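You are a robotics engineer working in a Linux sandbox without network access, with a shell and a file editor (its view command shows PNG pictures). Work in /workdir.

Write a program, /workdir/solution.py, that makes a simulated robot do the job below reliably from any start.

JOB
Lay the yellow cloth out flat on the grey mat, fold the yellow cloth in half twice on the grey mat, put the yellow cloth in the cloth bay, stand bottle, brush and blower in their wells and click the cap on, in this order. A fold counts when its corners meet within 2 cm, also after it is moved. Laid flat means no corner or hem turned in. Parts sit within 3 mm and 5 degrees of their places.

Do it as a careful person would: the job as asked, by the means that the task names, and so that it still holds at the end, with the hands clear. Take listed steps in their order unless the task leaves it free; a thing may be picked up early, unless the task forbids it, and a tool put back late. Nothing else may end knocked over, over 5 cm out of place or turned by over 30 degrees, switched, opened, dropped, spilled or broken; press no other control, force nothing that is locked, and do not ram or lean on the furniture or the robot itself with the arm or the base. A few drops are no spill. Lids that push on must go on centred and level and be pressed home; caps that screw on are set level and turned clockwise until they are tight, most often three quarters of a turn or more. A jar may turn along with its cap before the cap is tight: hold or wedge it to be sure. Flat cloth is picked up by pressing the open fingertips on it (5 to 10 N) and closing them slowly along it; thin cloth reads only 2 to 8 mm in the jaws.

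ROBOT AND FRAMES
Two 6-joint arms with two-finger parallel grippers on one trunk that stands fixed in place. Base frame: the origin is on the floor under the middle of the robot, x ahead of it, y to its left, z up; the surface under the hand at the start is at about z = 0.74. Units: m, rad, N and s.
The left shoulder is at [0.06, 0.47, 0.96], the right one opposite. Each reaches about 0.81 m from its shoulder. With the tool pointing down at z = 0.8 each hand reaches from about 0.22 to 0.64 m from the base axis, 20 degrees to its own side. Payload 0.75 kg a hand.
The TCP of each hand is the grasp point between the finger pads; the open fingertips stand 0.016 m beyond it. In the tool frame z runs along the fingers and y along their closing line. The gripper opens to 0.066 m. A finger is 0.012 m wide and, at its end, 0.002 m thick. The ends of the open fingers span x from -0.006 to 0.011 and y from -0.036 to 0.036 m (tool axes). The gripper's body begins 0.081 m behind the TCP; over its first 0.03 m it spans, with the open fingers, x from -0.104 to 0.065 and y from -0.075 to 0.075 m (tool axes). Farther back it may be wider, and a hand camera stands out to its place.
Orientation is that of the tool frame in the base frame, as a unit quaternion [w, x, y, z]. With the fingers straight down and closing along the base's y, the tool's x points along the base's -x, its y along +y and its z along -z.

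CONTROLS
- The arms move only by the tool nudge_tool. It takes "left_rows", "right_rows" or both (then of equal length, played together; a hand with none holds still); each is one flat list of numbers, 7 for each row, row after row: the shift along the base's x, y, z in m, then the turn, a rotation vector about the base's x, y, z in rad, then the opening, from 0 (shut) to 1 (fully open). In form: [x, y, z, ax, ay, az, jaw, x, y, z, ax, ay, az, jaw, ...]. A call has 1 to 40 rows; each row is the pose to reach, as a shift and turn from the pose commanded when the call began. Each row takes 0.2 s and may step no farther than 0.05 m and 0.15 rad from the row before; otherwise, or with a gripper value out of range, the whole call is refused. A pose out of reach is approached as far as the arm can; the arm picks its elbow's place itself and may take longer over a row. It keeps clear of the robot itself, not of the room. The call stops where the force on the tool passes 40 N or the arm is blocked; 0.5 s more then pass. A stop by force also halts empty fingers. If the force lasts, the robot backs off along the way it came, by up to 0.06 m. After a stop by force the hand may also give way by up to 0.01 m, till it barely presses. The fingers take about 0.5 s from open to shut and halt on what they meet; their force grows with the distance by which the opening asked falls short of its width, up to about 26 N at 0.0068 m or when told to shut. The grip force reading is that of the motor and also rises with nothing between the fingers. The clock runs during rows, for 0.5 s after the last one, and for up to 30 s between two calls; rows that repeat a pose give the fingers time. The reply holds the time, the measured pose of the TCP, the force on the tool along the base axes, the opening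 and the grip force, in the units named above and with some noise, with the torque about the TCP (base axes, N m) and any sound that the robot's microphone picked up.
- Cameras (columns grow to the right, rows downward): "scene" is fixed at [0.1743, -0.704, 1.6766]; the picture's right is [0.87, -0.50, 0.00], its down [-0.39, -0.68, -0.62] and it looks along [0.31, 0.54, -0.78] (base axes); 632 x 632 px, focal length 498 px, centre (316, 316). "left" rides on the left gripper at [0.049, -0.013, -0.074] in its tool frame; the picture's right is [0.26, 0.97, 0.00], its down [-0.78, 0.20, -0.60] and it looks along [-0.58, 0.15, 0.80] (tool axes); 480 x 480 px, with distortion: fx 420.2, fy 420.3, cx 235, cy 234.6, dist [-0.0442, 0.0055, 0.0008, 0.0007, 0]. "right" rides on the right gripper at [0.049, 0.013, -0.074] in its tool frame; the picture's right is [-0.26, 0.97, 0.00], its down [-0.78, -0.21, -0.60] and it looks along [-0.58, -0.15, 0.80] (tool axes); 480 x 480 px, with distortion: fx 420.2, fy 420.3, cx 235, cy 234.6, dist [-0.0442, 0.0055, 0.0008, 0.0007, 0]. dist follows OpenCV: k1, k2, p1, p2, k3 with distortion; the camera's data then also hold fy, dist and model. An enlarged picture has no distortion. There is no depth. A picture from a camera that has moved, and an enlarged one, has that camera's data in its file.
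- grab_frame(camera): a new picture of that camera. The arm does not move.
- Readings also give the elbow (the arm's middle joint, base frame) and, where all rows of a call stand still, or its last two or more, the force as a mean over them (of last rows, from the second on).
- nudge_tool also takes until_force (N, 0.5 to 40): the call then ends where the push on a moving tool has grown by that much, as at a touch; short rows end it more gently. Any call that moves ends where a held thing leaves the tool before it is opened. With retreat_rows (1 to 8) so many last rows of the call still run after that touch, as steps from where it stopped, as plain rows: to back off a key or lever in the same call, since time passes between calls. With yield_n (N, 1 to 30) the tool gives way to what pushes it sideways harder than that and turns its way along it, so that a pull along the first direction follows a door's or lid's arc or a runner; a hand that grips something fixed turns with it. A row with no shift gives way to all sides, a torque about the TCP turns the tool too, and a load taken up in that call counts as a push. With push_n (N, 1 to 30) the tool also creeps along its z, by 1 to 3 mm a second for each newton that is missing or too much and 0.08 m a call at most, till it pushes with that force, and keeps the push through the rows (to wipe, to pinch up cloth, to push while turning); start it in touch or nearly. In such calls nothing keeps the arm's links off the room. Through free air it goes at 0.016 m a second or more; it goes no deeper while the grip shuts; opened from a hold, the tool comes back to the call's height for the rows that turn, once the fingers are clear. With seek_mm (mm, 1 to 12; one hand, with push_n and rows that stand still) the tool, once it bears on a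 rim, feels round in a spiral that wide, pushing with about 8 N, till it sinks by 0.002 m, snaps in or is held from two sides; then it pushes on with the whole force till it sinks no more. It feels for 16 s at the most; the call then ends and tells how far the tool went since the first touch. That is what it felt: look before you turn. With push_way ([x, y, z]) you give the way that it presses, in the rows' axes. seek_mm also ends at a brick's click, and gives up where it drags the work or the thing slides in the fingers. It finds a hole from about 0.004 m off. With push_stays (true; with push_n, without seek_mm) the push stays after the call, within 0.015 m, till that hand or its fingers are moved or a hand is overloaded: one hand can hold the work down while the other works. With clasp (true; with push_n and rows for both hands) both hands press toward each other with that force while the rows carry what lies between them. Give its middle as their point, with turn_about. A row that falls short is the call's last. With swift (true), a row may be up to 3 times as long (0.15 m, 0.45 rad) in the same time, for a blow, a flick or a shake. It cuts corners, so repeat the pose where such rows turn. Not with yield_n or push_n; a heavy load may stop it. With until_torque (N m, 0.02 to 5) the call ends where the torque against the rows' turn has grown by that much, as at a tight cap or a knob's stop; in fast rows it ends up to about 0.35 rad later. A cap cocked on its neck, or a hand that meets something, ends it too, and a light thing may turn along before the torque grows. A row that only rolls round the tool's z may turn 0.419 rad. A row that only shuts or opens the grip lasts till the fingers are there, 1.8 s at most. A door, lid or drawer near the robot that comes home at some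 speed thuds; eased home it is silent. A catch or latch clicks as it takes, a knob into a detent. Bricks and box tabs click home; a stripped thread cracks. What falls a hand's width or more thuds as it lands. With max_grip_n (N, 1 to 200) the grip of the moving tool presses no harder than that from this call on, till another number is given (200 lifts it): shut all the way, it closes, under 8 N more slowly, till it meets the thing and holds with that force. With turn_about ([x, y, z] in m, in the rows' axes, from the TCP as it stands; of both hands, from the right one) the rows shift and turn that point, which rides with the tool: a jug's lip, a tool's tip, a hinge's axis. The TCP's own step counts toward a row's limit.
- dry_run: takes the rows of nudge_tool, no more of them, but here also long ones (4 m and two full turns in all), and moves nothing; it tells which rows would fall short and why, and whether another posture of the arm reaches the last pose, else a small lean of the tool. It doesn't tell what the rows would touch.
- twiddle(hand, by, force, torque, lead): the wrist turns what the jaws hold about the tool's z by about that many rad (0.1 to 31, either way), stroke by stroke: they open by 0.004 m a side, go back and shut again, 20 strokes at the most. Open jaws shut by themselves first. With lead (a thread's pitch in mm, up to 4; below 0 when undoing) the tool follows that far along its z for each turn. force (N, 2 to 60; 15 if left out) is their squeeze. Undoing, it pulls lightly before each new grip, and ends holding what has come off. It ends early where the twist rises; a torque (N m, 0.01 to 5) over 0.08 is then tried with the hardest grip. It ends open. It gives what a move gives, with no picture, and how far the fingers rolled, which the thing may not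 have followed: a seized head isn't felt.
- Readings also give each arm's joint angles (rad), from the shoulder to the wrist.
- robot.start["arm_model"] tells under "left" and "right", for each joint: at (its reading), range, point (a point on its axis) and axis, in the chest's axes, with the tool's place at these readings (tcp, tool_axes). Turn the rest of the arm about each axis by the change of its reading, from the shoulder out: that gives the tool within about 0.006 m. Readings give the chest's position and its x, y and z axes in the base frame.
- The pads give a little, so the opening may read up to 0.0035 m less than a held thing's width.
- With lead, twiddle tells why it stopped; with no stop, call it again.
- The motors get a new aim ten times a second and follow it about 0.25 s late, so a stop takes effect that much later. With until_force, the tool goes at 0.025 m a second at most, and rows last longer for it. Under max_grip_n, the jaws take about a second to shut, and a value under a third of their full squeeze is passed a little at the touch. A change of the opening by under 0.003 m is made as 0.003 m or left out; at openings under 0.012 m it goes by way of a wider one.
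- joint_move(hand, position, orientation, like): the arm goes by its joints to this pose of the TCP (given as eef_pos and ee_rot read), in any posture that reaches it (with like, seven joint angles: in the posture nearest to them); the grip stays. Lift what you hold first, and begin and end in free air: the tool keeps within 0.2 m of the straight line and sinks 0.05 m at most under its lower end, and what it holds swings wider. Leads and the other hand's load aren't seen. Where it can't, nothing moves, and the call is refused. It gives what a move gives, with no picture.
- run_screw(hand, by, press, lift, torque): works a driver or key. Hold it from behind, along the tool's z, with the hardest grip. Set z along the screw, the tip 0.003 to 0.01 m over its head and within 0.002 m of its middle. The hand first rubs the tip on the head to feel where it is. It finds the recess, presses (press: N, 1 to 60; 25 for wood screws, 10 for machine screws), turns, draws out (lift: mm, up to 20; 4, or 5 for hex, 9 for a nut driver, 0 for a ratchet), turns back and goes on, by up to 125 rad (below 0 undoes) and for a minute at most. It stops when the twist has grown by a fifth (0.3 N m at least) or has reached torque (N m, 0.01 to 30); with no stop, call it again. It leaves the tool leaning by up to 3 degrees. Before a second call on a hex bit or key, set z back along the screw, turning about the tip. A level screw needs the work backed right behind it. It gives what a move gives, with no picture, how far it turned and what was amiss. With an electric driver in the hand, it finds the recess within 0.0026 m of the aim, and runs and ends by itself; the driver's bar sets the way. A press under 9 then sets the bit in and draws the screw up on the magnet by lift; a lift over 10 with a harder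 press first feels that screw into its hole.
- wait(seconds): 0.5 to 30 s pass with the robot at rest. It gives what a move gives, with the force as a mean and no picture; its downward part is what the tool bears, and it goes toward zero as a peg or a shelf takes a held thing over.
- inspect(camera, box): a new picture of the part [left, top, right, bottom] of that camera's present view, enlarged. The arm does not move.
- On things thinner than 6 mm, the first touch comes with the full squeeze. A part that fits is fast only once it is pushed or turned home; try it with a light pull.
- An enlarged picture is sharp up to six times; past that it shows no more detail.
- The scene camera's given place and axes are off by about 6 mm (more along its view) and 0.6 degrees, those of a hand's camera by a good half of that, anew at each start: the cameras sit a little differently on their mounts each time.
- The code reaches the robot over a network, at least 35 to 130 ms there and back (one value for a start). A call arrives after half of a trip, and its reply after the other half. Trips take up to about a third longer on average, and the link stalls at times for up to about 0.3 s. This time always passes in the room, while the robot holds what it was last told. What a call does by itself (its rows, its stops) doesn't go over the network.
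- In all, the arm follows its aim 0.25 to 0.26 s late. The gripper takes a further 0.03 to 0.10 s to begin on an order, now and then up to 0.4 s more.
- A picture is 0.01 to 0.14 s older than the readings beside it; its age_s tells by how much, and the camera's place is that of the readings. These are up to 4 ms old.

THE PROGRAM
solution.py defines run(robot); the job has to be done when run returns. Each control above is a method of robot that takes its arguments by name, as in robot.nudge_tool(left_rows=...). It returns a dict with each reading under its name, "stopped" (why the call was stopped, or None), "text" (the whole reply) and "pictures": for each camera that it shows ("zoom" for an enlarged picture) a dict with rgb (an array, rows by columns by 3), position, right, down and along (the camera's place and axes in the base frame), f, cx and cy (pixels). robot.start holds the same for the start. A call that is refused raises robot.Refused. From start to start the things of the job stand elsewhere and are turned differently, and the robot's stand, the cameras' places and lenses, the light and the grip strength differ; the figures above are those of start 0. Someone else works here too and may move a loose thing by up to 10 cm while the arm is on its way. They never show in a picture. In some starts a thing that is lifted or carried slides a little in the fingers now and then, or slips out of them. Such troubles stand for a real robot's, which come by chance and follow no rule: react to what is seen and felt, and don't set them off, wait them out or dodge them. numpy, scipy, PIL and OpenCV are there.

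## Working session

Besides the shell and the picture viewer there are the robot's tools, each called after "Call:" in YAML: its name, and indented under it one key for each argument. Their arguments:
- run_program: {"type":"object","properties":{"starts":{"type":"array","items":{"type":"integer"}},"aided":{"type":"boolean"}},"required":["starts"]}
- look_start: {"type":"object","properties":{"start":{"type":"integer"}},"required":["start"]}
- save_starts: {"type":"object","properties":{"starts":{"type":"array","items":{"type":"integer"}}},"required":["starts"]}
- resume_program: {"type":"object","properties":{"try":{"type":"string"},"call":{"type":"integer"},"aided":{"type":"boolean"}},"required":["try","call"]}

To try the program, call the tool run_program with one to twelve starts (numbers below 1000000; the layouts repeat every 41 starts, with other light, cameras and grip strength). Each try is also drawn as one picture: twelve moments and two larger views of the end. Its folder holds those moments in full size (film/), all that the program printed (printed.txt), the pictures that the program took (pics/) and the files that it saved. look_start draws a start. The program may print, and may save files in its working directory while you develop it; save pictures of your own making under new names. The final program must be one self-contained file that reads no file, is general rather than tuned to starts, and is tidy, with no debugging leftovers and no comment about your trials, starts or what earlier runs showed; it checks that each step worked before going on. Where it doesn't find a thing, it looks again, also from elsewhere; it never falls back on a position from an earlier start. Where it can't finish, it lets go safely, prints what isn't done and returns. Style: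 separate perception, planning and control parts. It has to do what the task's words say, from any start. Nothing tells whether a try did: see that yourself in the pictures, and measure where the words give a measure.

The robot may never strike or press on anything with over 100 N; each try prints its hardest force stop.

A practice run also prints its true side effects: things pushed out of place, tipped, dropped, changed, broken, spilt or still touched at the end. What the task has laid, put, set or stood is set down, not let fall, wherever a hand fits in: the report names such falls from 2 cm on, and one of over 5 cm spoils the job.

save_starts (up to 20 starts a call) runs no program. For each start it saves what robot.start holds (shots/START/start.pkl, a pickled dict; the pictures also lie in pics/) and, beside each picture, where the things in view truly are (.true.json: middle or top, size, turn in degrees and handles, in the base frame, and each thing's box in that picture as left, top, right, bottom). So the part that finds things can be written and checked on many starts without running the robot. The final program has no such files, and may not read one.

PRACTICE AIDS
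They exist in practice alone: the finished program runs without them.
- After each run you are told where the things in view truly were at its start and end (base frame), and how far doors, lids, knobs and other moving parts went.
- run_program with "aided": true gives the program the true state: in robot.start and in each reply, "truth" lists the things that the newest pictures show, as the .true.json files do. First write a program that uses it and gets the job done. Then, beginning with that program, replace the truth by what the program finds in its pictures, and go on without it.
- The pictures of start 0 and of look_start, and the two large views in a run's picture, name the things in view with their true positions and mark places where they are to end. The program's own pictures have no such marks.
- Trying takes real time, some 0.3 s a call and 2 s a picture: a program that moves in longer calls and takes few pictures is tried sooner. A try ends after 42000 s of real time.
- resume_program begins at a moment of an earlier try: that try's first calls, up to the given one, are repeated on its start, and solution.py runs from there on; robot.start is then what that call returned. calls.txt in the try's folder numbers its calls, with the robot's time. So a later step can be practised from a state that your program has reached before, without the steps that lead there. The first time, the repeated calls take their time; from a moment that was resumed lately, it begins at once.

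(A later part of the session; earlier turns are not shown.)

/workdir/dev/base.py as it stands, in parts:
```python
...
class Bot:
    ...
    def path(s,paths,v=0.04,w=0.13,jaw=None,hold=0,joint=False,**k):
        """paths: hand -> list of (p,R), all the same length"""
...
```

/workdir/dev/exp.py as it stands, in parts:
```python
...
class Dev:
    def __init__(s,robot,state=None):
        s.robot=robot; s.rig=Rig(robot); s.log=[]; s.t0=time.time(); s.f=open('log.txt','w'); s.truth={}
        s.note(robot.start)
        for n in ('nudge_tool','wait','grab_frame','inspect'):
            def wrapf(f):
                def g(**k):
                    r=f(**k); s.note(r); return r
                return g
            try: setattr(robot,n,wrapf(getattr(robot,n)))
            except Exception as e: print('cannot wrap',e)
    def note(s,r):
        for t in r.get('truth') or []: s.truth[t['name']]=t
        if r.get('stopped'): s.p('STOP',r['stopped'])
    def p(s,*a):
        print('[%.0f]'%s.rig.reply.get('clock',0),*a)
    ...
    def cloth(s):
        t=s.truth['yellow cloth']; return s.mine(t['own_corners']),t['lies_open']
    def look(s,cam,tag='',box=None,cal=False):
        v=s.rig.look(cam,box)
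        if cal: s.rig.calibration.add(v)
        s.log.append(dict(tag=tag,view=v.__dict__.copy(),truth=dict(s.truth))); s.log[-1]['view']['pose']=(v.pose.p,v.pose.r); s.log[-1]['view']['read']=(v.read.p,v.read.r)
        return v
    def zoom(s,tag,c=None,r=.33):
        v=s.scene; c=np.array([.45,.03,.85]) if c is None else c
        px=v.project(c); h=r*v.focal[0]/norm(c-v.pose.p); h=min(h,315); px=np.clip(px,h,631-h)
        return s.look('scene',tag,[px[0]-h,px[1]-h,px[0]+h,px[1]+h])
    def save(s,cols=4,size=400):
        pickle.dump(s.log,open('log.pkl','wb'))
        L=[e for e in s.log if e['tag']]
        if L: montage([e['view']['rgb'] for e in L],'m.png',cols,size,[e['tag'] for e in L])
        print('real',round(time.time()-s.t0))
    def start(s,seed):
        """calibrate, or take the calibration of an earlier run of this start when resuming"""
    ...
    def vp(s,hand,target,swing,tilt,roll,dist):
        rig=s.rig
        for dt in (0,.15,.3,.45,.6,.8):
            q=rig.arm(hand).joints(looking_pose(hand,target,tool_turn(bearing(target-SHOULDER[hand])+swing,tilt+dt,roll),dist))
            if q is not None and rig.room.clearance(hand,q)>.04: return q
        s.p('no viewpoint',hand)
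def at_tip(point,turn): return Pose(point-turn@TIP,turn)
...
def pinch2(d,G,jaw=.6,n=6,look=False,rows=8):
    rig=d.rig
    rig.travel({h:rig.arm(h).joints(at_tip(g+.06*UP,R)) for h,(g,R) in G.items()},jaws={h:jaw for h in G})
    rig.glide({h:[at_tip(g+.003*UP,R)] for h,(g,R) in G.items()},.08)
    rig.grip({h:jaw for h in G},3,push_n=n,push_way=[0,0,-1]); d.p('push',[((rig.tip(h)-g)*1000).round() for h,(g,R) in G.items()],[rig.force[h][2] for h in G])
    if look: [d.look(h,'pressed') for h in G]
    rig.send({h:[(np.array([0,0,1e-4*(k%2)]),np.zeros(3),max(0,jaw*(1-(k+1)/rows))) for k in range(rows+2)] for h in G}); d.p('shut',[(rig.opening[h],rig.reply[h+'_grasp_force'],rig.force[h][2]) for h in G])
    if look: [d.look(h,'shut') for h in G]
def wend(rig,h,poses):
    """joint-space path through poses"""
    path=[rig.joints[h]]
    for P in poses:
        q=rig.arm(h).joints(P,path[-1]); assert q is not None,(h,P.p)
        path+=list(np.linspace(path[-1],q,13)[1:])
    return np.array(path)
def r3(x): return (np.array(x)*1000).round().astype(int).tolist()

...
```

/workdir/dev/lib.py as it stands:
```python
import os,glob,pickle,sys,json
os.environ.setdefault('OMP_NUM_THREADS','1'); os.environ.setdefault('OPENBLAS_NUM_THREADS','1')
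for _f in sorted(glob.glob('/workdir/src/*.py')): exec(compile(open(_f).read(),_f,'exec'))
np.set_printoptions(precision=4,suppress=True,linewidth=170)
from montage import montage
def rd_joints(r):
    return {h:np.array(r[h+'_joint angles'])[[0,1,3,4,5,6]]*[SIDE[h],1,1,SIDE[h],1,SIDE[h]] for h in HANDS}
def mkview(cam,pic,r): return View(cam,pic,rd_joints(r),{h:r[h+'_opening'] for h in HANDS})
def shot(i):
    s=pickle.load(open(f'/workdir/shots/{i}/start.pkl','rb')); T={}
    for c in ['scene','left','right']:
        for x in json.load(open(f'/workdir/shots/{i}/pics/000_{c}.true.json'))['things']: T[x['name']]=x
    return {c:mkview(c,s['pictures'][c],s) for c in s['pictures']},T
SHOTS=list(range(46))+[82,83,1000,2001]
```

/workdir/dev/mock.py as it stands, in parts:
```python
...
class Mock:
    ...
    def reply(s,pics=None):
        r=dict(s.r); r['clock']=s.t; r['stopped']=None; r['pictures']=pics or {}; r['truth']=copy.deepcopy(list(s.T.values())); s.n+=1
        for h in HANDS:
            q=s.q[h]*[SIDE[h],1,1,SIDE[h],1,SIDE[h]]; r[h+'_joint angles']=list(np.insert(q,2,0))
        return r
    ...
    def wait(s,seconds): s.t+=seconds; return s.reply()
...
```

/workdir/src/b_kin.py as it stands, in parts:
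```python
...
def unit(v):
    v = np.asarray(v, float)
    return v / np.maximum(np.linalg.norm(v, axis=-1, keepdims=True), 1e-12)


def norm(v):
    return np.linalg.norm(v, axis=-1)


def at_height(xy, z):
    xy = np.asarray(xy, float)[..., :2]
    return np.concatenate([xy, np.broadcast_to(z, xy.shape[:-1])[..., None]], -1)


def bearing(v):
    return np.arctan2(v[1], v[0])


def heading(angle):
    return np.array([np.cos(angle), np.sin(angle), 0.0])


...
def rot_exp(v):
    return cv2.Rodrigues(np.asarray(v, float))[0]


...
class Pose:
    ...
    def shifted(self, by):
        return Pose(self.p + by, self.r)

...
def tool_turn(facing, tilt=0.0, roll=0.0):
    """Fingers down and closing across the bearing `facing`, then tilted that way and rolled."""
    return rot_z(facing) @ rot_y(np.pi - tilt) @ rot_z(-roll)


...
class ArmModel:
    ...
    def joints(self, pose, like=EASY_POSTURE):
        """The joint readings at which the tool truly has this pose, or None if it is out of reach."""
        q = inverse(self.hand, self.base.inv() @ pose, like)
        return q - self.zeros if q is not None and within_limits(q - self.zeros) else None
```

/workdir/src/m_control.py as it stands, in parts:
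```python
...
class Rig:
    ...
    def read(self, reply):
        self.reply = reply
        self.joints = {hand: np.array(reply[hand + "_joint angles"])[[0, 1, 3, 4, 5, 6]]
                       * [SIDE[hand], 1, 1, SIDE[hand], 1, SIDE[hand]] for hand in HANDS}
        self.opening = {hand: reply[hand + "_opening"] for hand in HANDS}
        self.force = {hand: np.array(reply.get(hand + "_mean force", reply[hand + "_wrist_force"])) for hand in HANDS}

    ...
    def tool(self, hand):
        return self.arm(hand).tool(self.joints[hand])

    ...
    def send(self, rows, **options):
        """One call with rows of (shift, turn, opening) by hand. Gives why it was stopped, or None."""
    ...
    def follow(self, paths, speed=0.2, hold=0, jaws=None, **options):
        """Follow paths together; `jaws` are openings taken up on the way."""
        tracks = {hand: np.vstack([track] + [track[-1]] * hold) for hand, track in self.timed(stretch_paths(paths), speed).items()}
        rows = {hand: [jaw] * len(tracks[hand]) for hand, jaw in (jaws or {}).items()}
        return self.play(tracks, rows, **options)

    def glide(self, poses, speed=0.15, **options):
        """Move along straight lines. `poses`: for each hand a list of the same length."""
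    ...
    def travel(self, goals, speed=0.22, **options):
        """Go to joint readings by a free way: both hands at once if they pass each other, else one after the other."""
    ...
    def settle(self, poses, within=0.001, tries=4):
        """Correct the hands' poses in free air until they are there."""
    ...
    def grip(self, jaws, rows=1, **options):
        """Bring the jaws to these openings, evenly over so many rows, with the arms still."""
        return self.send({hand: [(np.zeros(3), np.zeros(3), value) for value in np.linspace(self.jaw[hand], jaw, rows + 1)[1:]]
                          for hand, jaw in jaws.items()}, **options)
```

View /workdir/dev/m1.png

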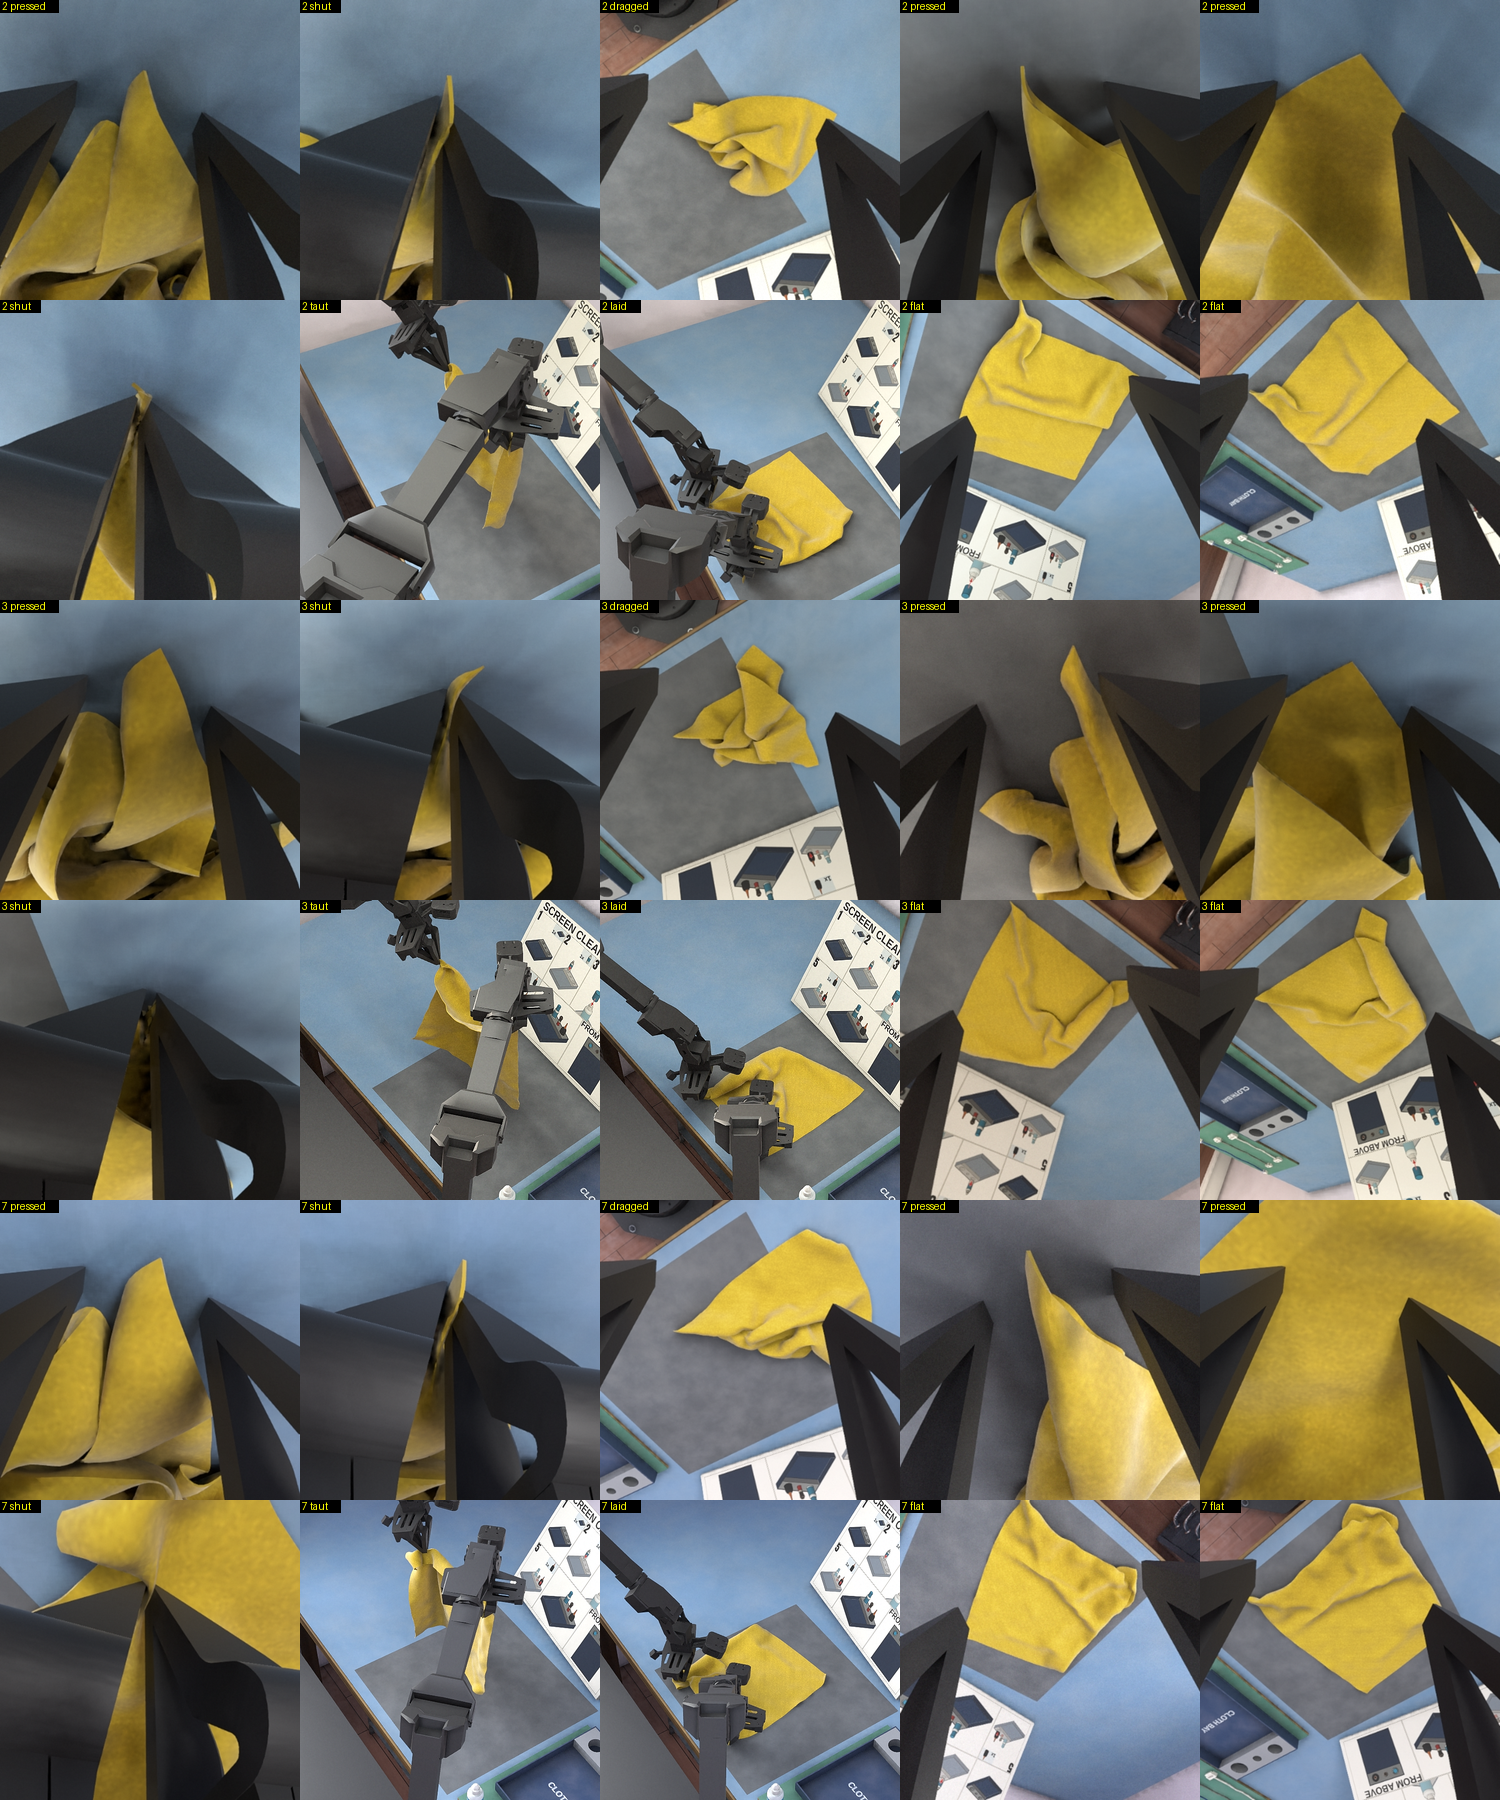

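```bash
cd /workdir; sed -n 20,34p runs/010_start2/calls.txt; python - <<'E'
s=open('/workdir/dev/exp.py').read()
s+='''
S={'left':1,'right':-1}
def holdp(rig,h,p,facing,t=.3):
    for dt in (0,.1,.2,.3,.45,.6,.8,1):
        P=at_tip(np.array(p),tool_turn(facing,t+dt))
        if rig.arm(h).joints(P.shifted(np.array([.01,-.01*S[h],0]))) is not None: break
    return P
def gap(rig): return norm(rig.tip('left')-rig.tip('right'))
'''
s=s.replace("s.note(robot.start)\n","s.note(robot.start); s.robot_start=robot.start\n")
open('/workdir/dev/exp.py','w').write(s)
E
cat > solution.py <<'E'
import sys; sys.path.insert(0,'/workdir/dev')
from exp import *
def run(robot):
    d=Dev(robot); rig=d.rig; print(os.getcwd())
    try:
        d.start(2); cal=rig.calibration; G=HANDS
        F=cal.mat([-.03,.02,TABLE])
        def hold(h,x,z,half,t=.3): return holdp(rig,h,[x,F[1]+S[h]*half,TABLE+z],-S[h]*np.pi/4,t)
        rig.follow({h:wend(rig,h,[rig.tool(h).shifted(.07*UP),hold(h,F[0],.34,.11).shifted(np.array([0,-.025,0]))]) for h in G}); d.p(r3(gap(rig)))
        for k in range(4):
            rig.grip({'left':0},10,push_n=3,push_way=[0,1,0]); d.p('gap',r3(gap(rig)),rig.force,r3(rig.tip('left')),r3(rig.tip('right')))
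        d.zoom('taut'); d.p(rig.opening,r3(d.cloth()[0])); half=gap(rig)/2-.003
        x1=F[0]+.14; x0=F[0]-.135
        rig.glide({h:[hold(h,x1,.32,half),hold(h,x1-.06,.24,half),hold(h,x0+.05,.06,half,.2),hold(h,x0,.008,half,.1)] for h in G},.14)
        d.zoom('laid'); d.p(r3(d.cloth()[0]),d.cloth()[1],r3(gap(rig)),r3(rig.tip('left')),r3(rig.tip('right')))
        rig.grip({h:.6 for h in G}); [d.look(h,'open') for h in G]; rig.glide({h:[rig.tool(h).shifted(.06*UP)] for h in G},jaws={h:1 for h in G})
        rig.travel({h:d.vp(h,F,0,-.2,0,.5) for h in G}); [d.look(h,'flat') for h in G]; d.p(r3(d.cloth()[0]),d.cloth()[1],r3(F))
    finally: d.save(3,480)
E
```

```text
20 33.6 s nudge_tool
21 37.2 s nudge_tool
22 37.3 s grab_frame
23 41.1 s nudge_tool
24 42.9 s nudge_tool
25 44.0 s nudge_tool
26 44.1 s grab_frame
27 44.1 s grab_frame
28 47.3 s nudge_tool
29 47.3 s grab_frame
30 47.4 s grab_frame
31 50.5 s nudge_tool
32 50.6 s inspect
33 51.5 s nudge_tool
34 52.5 s nudge_tool
```

Call:
resume_program:
  try: "010_start2"
  call: 28
  aided: true

```text
start 2: the program ran to its end; ended at 72 s after 15 calls; force stops 0; side effects: none; picture: runs/011_start2/film.png
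truly, at the start (base frame, m): yellow cloth middle [0.498, 0.123, 0.76], its own corners [[0.409, 0.2, 0.75], [0.433, 0.126, 0.741], [0.521, 0.012, 0.742], [0.519, 0.205, 0.752]], 24% lying open; cloth bay top [0.473, -0.47, 0.752], turned -90.0 degrees; screen cleaner bottle middle [0.323, -0.343, 0.799], turned 158.0 degrees; red vent brush middle [0.329, -0.498, 0.79], turned -90.0 degrees; black dust blower middle [0.329, -0.565, 0.798], turned -90.0 degrees; blue spray cap middle [0.329, -0.44, 0.762], turned -90.0 degrees; cleaning board middle [0.467, -0.47, 0.744], turned -90.0 degrees; blue cleaning case middle [0.502, -0.47, 0.762], turned -90.0 degrees; white lead plug middle [0.596, -0.643, 0.752], turned 0.0 degrees
truly, at the end (base frame, m): yellow cloth middle [0.429, -0.092, 0.746], its own corners [[0.313, -0.243, 0.741], [0.539, -0.248, 0.747], [0.557, 0.064, 0.743], [0.308, 0.063, 0.748]], 76% lying open; grey mat top [0.485, -0.12, 0.74], turned -90.0 degrees; cloth bay top [0.473, -0.47, 0.752], turned -90.0 degrees; screen cleaner bottle middle [0.323, -0.343, 0.799], turned 158.0 degrees; red vent brush middle [0.329, -0.498, 0.79], turned -90.0 degrees; black dust blower middle [0.329, -0.565, 0.798], turned -90.0 degrees; blue spray cap middle [0.329, -0.44, 0.762], turned -90.0 degrees
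/workdir/runs/011_start2
[50] 222
[53] gap 242 {'left': array([ 12.09, -16.51,   5.96]), 'right': array([11.67,  7.25,  2.96])} [452, 12, 1068] [449, -230, 1058]
[56] gap 262 {'left': array([ 12.84, -16.86,   6.72]), 'right': array([9.91, 6.26, 2.22])} [450, 32, 1069] [449, -230, 1058]
[58] gap 266 {'left': array([ 12.05, -17.04,   6.26]), 'right': array([8.82, 6.55, 1.41])} [448, 36, 1070] [448, -230, 1058]
[61] gap 267 {'left': array([ 11.68, -17.77,   5.98]), 'right': array([7.89, 6.68, 1.36])} [448, 39, 1070] [447, -228, 1059]
[61] {'left': 0.0023, 'right': 0.0016} [[435, -241, 1061], [424, -218, 812], [458, 77, 813], [429, 52, 1075]]
[66] [[317, -242, 758], [544, -245, 747], [560, 67, 743], [311, 45, 763]] 0.68 265 [327, 36, 749] [329, -229, 752]
[72] [[318, -241, 741], [544, -245, 747], [561, 67, 743], [312, 65, 748]] 0.76 [460, -97, 740]
real 316
```

View /workdir/runs/011_start2/m.png

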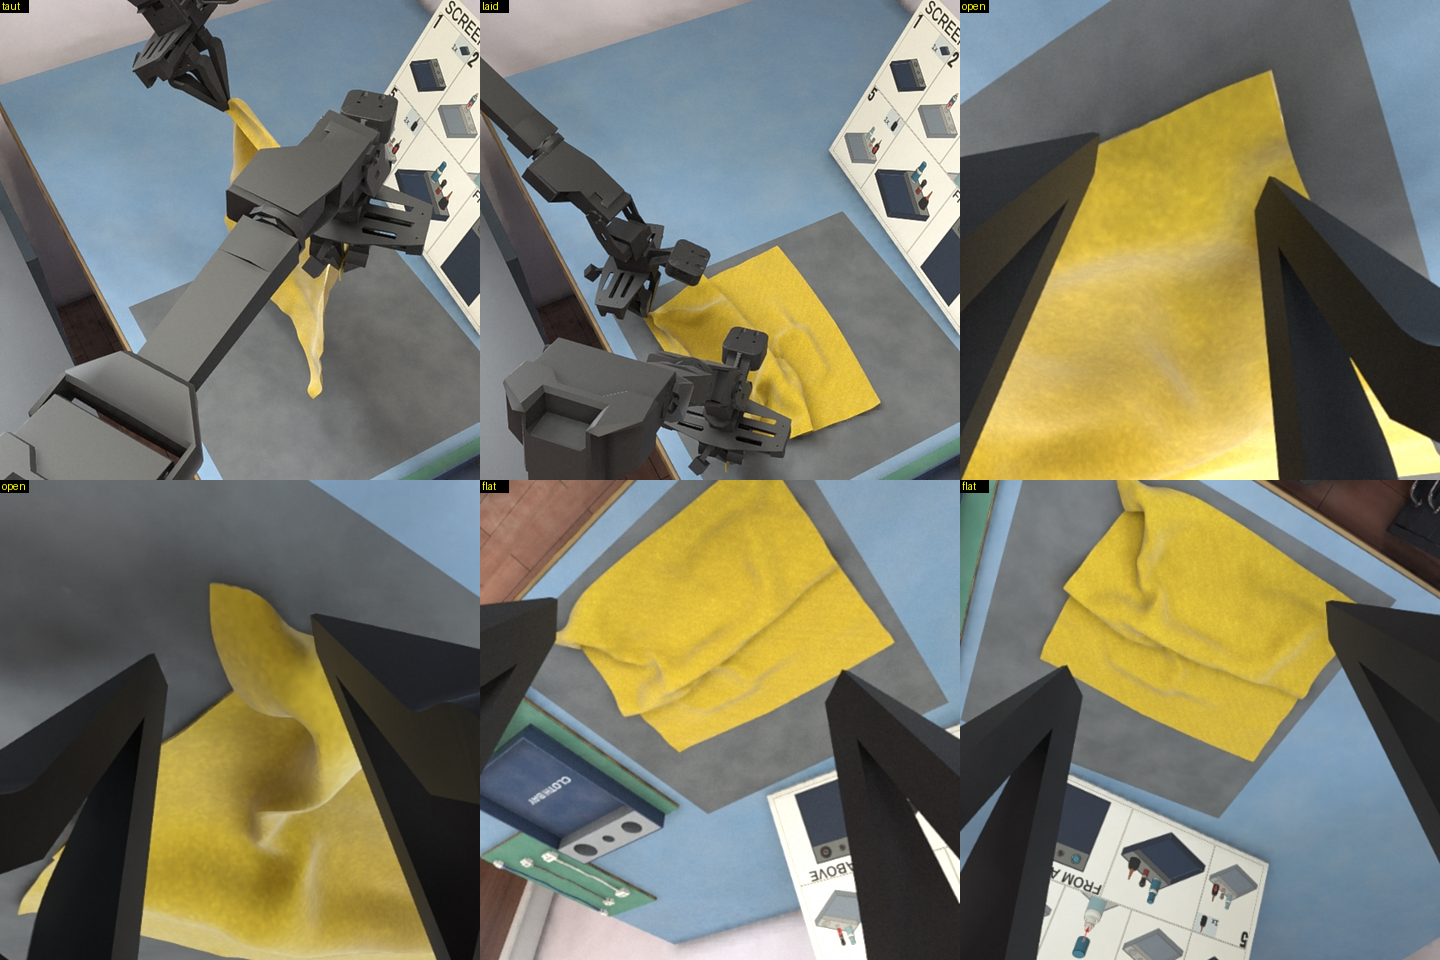

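```bash
cd /workdir; cat > solution.py <<'E'
import sys; sys.path.insert(0,'/workdir/dev')
from exp import *
def run(robot):
    d=Dev(robot); rig=d.rig
    def rep(tag):
        d.zoom(tag); C=d.cloth()[0]; d.p(tag,'edges',r3(norm(C-np.roll(C,-1,0))),r3(C),rig.opening)
    try:
        d.start(2); cal=rig.calibration; G=HANDS
        F=cal.mat([-.03,.02,TABLE])
        def hold(h,x,z,half,t=.3): return holdp(rig,h,[x,F[1]+S[h]*half,TABLE+z],-S[h]*np.pi/4,t)
        rig.follow({h:wend(rig,h,[rig.tool(h).shifted(.07*UP),hold(h,F[0]-.06,.37,.13,.6)]) for h in G}); d.p(r3(gap(rig))); rep('up')
        rig.wait(2); rep('waited')
        z=np.zeros(3)
        for a in (.06,):
            rig.send({h:[(np.array([0,0,v]),z,0) for v in (a,a,-a,-a,a,a,-a,-a,0,0)] for h in G},swift=True); rep('bounce')
        rig.send({h:[(np.array([v,0,0]),z,0) for v in (.07,.07,-.07,-.07,.07,.07,-.07,-.07,0,0,0)] for h in G},swift=True); rep('sway')
    finally: d.save(2,500)
E
```

```text
(no output)
```

Call:
resume_program:
  try: "010_start2"
  call: 28
  aided: true

```text
start 2: the program ran to its end; ended at 59 s after 8 calls; force stops 0; side effects: screen cloth is still touched; picture: runs/012_start2/film.png
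truly, at the start (base frame, m): yellow cloth middle [0.498, 0.123, 0.76], its own corners [[0.409, 0.2, 0.75], [0.433, 0.126, 0.741], [0.521, 0.012, 0.742], [0.519, 0.205, 0.752]], 24% lying open; cloth bay top [0.473, -0.47, 0.752], turned -90.0 degrees; screen cleaner bottle middle [0.323, -0.343, 0.799], turned 158.0 degrees; red vent brush middle [0.329, -0.498, 0.79], turned -90.0 degrees; black dust blower middle [0.329, -0.565, 0.798], turned -90.0 degrees; blue spray cap middle [0.329, -0.44, 0.762], turned -90.0 degrees; cleaning board middle [0.467, -0.47, 0.744], turned -90.0 degrees; blue cleaning case middle [0.502, -0.47, 0.762], turned -90.0 degrees; white lead plug middle [0.596, -0.643, 0.752], turned 0.0 degrees
truly, at the end (base frame, m): yellow cloth middle [0.431, -0.089, 1.003], its own corners [[0.369, -0.24, 1.094], [0.479, -0.24, 0.872], [0.491, 0.07, 0.87], [0.362, 0.049, 1.109]], 32% lying open; grey mat top [0.485, -0.12, 0.74], turned -90.0 degrees; cloth bay top [0.473, -0.47, 0.752], turned -90.0 degrees; screen cleaner bottle middle [0.323, -0.343, 0.799], turned 158.0 degrees; red vent brush middle [0.329, -0.498, 0.79], turned -90.0 degrees; black dust blower middle [0.329, -0.565, 0.798], turned -90.0 degrees; blue spray cap middle [0.329, -0.44, 0.762], turned -90.0 degrees; cleaning board middle [0.467, -0.47, 0.744], turned -90.0 degrees
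[51] 257
[51] up edges [234, 290, 267, 284] [[378, -235, 1084], [341, -224, 853], [422, 54, 834], [372, 49, 1096]] {'left': 0.0023, 'right': 0.0016}
[53] waited edges [234, 294, 266, 285] [[378, -236, 1084], [349, -227, 852], [406, 62, 834], [372, 49, 1097]] {'left': 0.0023, 'right': 0.0016}
[56] bounce edges [242, 297, 263, 290] [[379, -241, 1084], [364, -224, 843], [386, 72, 843], [368, 48, 1104]] {'left': 0.0023, 'right': 0.0016}
[59] sway edges [249, 309, 272, 289] [[374, -237, 1094], [488, -237, 873], [503, 72, 875], [366, 52, 1109]] {'left': 0.0023, 'right': 0.0016}
real 137
```

View /workdir/runs/012_start2/m.png

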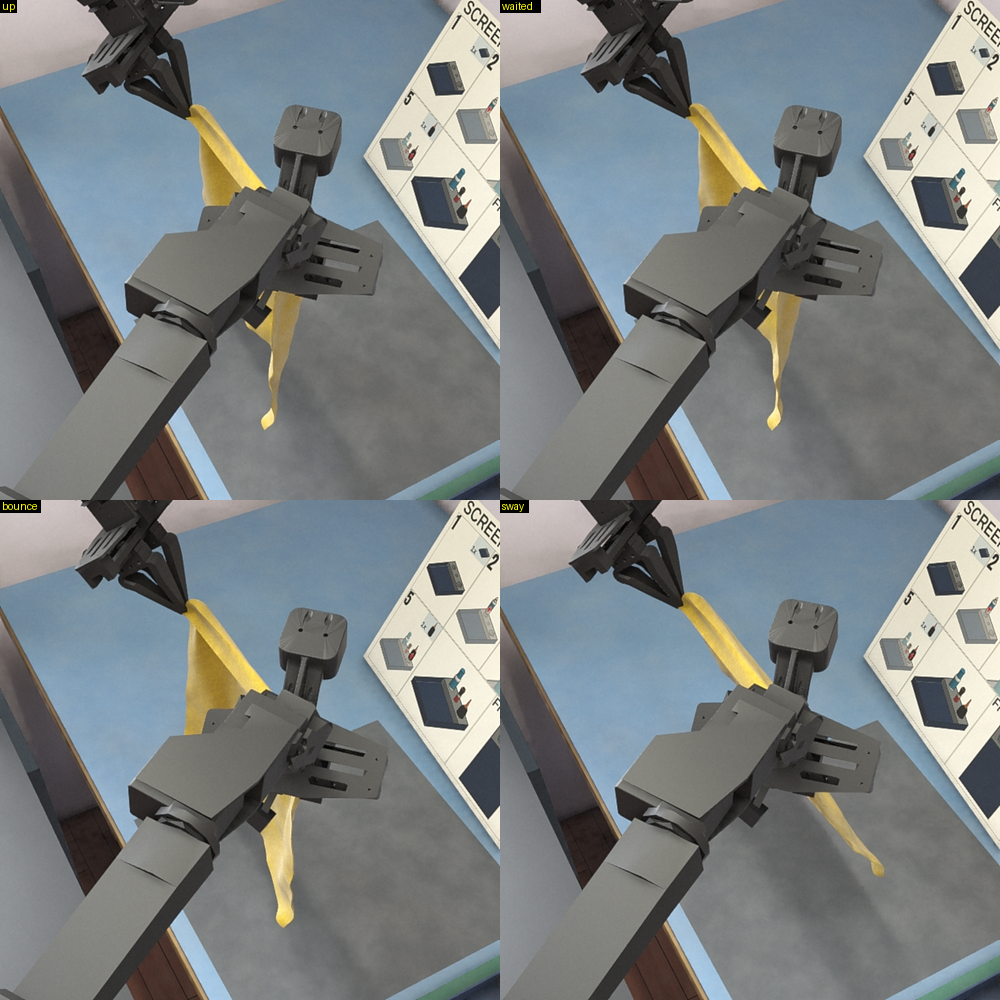

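```bash
cd /workdir; tail -3 runs/011_start2/calls.txt; cat >> dev/exp.py <<'E'
def in_tool(d,h,k): return r3(d.rig.tool(h).inv()(d.cloth()[0][k])-TIP)
def lay_curve(n=8,p=1.45):
    t=np.linspace(0,np.pi/2,n); return np.c_[np.sin(t)**(2/p),np.abs(np.cos(t))**(2/p)]
def tilted(rig,h,p,facing,t=0.):
    for dt in np.arange(0,1.3,.05):
        P=at_tip(np.array(p),tool_turn(facing,t+dt))
        if rig.arm(h).joints(P.shifted(.015*unit(at_height(P.p-SHOULDER[h],0)))) is not None: break
    return P
E
cat > solution.py <<'E'
import sys; sys.path.insert(0,'/workdir/dev')
from exp import *
def run(robot):
    d=Dev(robot); rig=d.rig
    def rep(tag):
        d.zoom(tag); C,o=d.cloth(); d.p(tag,'edges',r3(norm(C-np.roll(C,-1,0))),r3(C),o,rig.opening)
    try:
        d.start(2); cal=rig.calibration; d.look('left'); C,o=d.cloth(); K={'left':2,'right':1}
        F=cal.mat([-.03,.02,TABLE]); G={}
        for h,inset in (('left',.011),('right',.023)):
            u=heading(S[h]*np.pi/4); g=at_height(C[K[h]]-inset*u,TABLE); G[h]=(g,tilted(rig,h,g,-S[h]*np.pi/4,.1).r)
        pinch2(d,G,jaw=.45,look=True,rows=4)
        rig.glide({h:[rig.tool(h).shifted(.05*UP)] for h in G}); [d.look(h,'up') for h in G]; d.p([in_tool(d,h,K[h]) for h in G],rig.opening,r3(gap(rig)))
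        half=gap(rig)/2-.002
        def hold(h,x,z): return tilted(rig,h,[x,F[1]+S[h]*half,TABLE+z],-S[h]*(np.pi/4+.5*min(1,z/.25)),.3)
        x0=F[0]-.17; x1=F[0]+.135
        rig.glide({h:[hold(h,x0+.12,.25),hold(h,x0,.32)] for h in G},.15); rep('hang')
        rig.glide({h:[hold(h,x0+a*(x1-x0),.006+b*.275) for a,b in lay_curve()] for h in G},.12); rep('laid')
        rig.grip({h:.5 for h in G}); [d.look(h,'open') for h in G]; rig.glide({h:[rig.tool(h).shifted(.06*UP)] for h in G},jaws={h:1 for h in G})
        rig.travel({h:d.vp(h,F,0,-.2,0,.5) for h in G}); [d.look(h,'flat') for h in G]; d.p(r3(d.cloth()[0]),d.cloth()[1],r3(F))
    finally: d.save(4,380)
E
```

```text
41 71.6 s nudge_tool
42 71.7 s grab_frame
43 71.7 s grab_frame
```

Call:
resume_program:
  try: "011_start2"
  call: 41
  aided: true

```text
start 2: the program ran to its end; ended at 103 s after 25 calls; force stops 0; side effects: none; picture: runs/013_start2/film.png
truly, at the start (base frame, m): yellow cloth middle [0.498, 0.123, 0.76], its own corners [[0.409, 0.2, 0.75], [0.433, 0.126, 0.741], [0.521, 0.012, 0.742], [0.519, 0.205, 0.752]], 24% lying open; cloth bay top [0.473, -0.47, 0.752], turned -90.0 degrees; screen cleaner bottle middle [0.323, -0.343, 0.799], turned 158.0 degrees; red vent brush middle [0.329, -0.498, 0.79], turned -90.0 degrees; black dust blower middle [0.329, -0.565, 0.798], turned -90.0 degrees; blue spray cap middle [0.329, -0.44, 0.762], turned -90.0 degrees; cleaning board middle [0.467, -0.47, 0.744], turned -90.0 degrees; blue cleaning case middle [0.502, -0.47, 0.762], turned -90.0 degrees; white lead plug middle [0.596, -0.643, 0.752], turned 0.0 degrees
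truly, at the end (base frame, m): yellow cloth middle [0.454, -0.116, 0.742], its own corners [[0.309, -0.286, 0.741], [0.613, -0.255, 0.743], [0.595, 0.049, 0.752], [0.287, 0.027, 0.744]], 98% lying open; grey mat top [0.485, -0.12, 0.74], turned -90.0 degrees; cloth bay top [0.473, -0.47, 0.752], turned -90.0 degrees; screen cleaner bottle middle [0.323, -0.343, 0.799], turned 158.0 degrees; red vent brush middle [0.329, -0.498, 0.79], turned -90.0 degrees; black dust blower middle [0.329, -0.565, 0.798], turned -90.0 degrees; blue spray cap middle [0.329, -0.44, 0.762], turned -90.0 degrees
[81] push [array([ 5., -3.,  5.]), array([2., 2., 2.])] [np.float64(7.24), np.float64(8.4)]
[83] shut [(0.0012, 32.8, np.float64(7.8)), (0.002, 32.7, np.float64(10.7))]
[85] [[-1, -1, 2], [5, -8, 8]] {'left': 0.0012, 'right': 0.002} 289
[89] hang edges [274, 288, 303, 311] [[249, -286, 783], [298, -246, 1050], [292, 42, 1060], [261, 24, 759]] 0.14 {'left': 0.0012, 'right': 0.002}
[94] laid edges [290, 290, 305, 314] [[313, -284, 741], [601, -245, 742], [596, 45, 747], [291, 29, 744]] 0.97 {'left': 0.0012, 'right': 0.002}
[103] [[314, -284, 741], [618, -252, 743], [599, 52, 752], [291, 29, 744]] 0.98 [460, -97, 740]
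real 186
```

View /workdir/runs/013_start2/m.png

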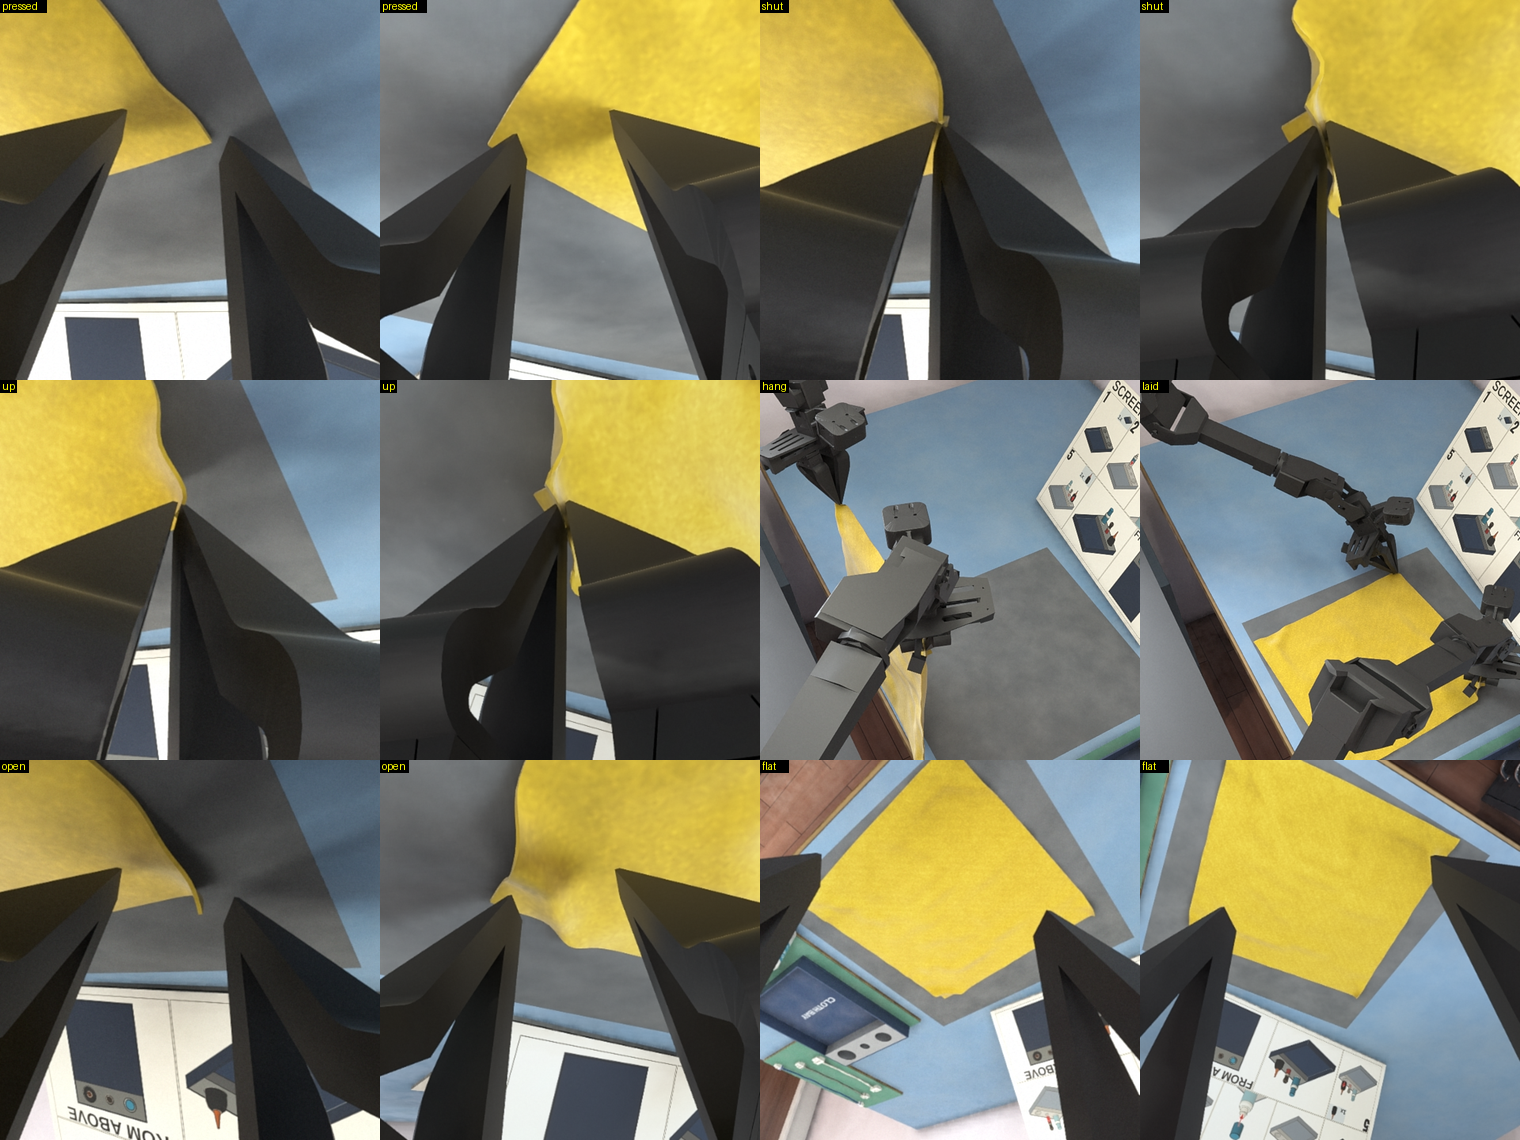

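```bash
cd /workdir; tail -3 runs/013_start2/calls.txt; cat >> dev/exp.py <<'E'
def lean(R,direction,angle):
    """lean the tool so that its fingers point towards a level direction"""
    return rot_exp(angle*np.cross(unit(direction),UP))@R
def pinch3(d,G,jaw,n=6,look=False,rows=4):
    rig=d.rig
    rig.travel({h:rig.arm(h).joints(at_tip(g+.05*UP,R)) for h,(g,R) in G.items()},jaws={h:jaw for h in G})
    rig.glide({h:[at_tip(g+.018*UP,R)] for h,(g,R) in G.items()},.08)
    rig.settle({h:at_tip(g+.014*UP,R) for h,(g,R) in G.items()},.002,2)
    rig.glide({h:[at_tip(g+.002*UP,R)] for h,(g,R) in G.items()},.05)
    rig.grip({h:jaw for h in G},3,push_n=n,push_way=[0,0,-1]); d.p('push',[r3(rig.tip(h)-g) for h,(g,R) in G.items()],[float(rig.force[h][2]) for h in G])
    if look: [d.look(h,'pressed') for h in G]
    rig.send({h:[(np.array([0,0,1e-4*(k%2)]),np.zeros(3),max(0,jaw*(1-(k+1)/rows))) for k in range(rows+2)] for h in G}); d.p('shut',[(rig.opening[h],rig.reply[h+'_grasp_force']) for h in G])
    if look: [d.look(h,'shut') for h in G]
E
cat > solution.py <<'E'
import sys; sys.path.insert(0,'/workdir/dev')
from exp import *
def run(robot):
    d=Dev(robot); rig=d.rig
    def rep(tag):
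        d.zoom(tag,np.array([.42,-.1,.76]),.25); C,o=d.cloth(); d.p(tag,r3(C),o,rig.opening)
    try:
        d.start(2); cal=rig.calibration; d.look('left'); C,o=d.cloth(); K={'left':2,'right':1}; N={'left':3,'right':0}
        cen=C.mean(0); G={}; E={}
        for h in HANDS:
            u=unit(at_height(C[K[h]]-cen,0)); g=at_height(C[K[h]]-.014*u,TABLE); f=bearing(u)-S[h]*np.pi/2; G[h]=(g,tilted(rig,h,g,f,.1).r)
            u2=unit(at_height(C[N[h]]-cen,0)); E[h]=(at_height(C[N[h]]-.008*u2,TABLE),f,-S[h]*np.pi/2,u2)
        pinch3(d,G,jaw=.54,look=True)
        P={h:[] for h in G}
        for t in np.linspace(0,1,11)[1:]:
            for h in G:
                e,f,df,u2=E[h]; p=G[h][0]+t*(e-G[h][0])+UP*(.006+.125*np.sin(np.pi*t)**.9)-[0,S[h]*.003*np.sin(np.pi*t),0]
                T=tilted(rig,h,p,f+df*t**2,.1*(1-t))
                if h=='right': T=at_tip(p,lean(T.r,-u2,.55*t*t))
                P[h].append(T)
        rig.glide({h:P[h][:5] for h in G},.12); [d.look(h,'mid') for h in G]; d.p([in_tool(d,h,K[h]) for h in G],rig.opening)
        rig.glide({h:P[h][5:] for h in G},.1); rig.settle({h:P[h][-1] for h in G},.002,2); rep('down'); d.p([r3(rig.tip(h)-E[h][0]) for h in G])
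        rig.grip({h:.25 for h in G}); [d.look(h,'open') for h in G]
        rig.glide({h:[rig.tool(h).shifted(.025*E[h][3]+.004*UP),rig.tool(h).shifted(.03*E[h][3]+.06*UP)] for h in G},.08)
        rig.travel({h:d.vp(h,cen-[.07,0,0],0,-.3,0,.42) for h in G},jaws={h:1 for h in G}); [d.look(h,'fold1') for h in G]; C,o=d.cloth(); d.p(r3(C),o,'miss',r3(C[1]-C[0]),r3(C[2]-C[3]))
    finally: d.save(4,380)
E
```

```text
64 102.8 s nudge_tool
65 102.9 s grab_frame
66 103.0 s grab_frame
```

Call:
resume_program:
  try: "013_start2"
  call: 64
  aided: true

```text
start 2: the program crashed; ended at 125 s after 16 calls; force stops 0; side effects: screen cloth is still touched; picture: runs/014_start2/film.png
truly, at the start (base frame, m): yellow cloth middle [0.498, 0.123, 0.76], its own corners [[0.409, 0.2, 0.75], [0.433, 0.126, 0.741], [0.521, 0.012, 0.742], [0.519, 0.205, 0.752]], 24% lying open; cloth bay top [0.473, -0.47, 0.752], turned -90.0 degrees; screen cleaner bottle middle [0.323, -0.343, 0.799], turned 158.0 degrees; red vent brush middle [0.329, -0.498, 0.79], turned -90.0 degrees; black dust blower middle [0.329, -0.565, 0.798], turned -90.0 degrees; blue spray cap middle [0.329, -0.44, 0.762], turned -90.0 degrees; cleaning board middle [0.467, -0.47, 0.744], turned -90.0 degrees; blue cleaning case middle [0.502, -0.47, 0.762], turned -90.0 degrees; white lead plug middle [0.596, -0.643, 0.752], turned 0.0 degrees
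truly, at the end (base frame, m): yellow cloth middle [0.414, -0.124, 0.785], its own corners [[0.318, -0.286, 0.741], [0.452, -0.257, 0.864], [0.434, 0.017, 0.862], [0.303, 0.026, 0.744]], 48% lying open; cloth bay top [0.473, -0.47, 0.752], turned -90.0 degrees; screen cleaner bottle middle [0.323, -0.343, 0.799], turned 158.0 degrees; red vent brush middle [0.329, -0.498, 0.79], turned -90.0 degrees; black dust blower middle [0.329, -0.565, 0.798], turned -90.0 degrees; blue spray cap middle [0.329, -0.44, 0.762], turned -90.0 degrees; cleaning board middle [0.467, -0.47, 0.744], turned -90.0 degrees; blue cleaning case middle [0.502, -0.47, 0.762], turned -90.0 degrees; leaflet middle [0.814, -0.009, 0.873], turned -95.0 degrees; white lead plug middle [0.596, -0.643, 0.752], turned 0.0 degrees
[115] push [[4, -3, 6], [1, 2, 2]] [7.96, 7.77]
[122] shut [(0.002, 28.0), (0.0027, 24.7)]
[125] [[-7, -1, 3], [1, 1, 0]] {'left': 0.0016, 'right': 0.0027}
real 152
Traceback (most recent call last):
  File "solution.py", line 22, in run
    rig.glide({h:P[h][5:] for h in G},.1); rig.settle({h:P[h][-1] for h in G},.002,2); rep('down'); d.p([r3(rig.tip(h)-E[h][0]) for h in G])
    ~~~~~~~~~^^^^^^^^^^^^^^^^^^^^^^^^^^^^
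  File "/workdir/src/m_control.py", line 120, in glide
    raise Failed("a pose is out of reach")
lib.Failed: a pose is out of reach
```

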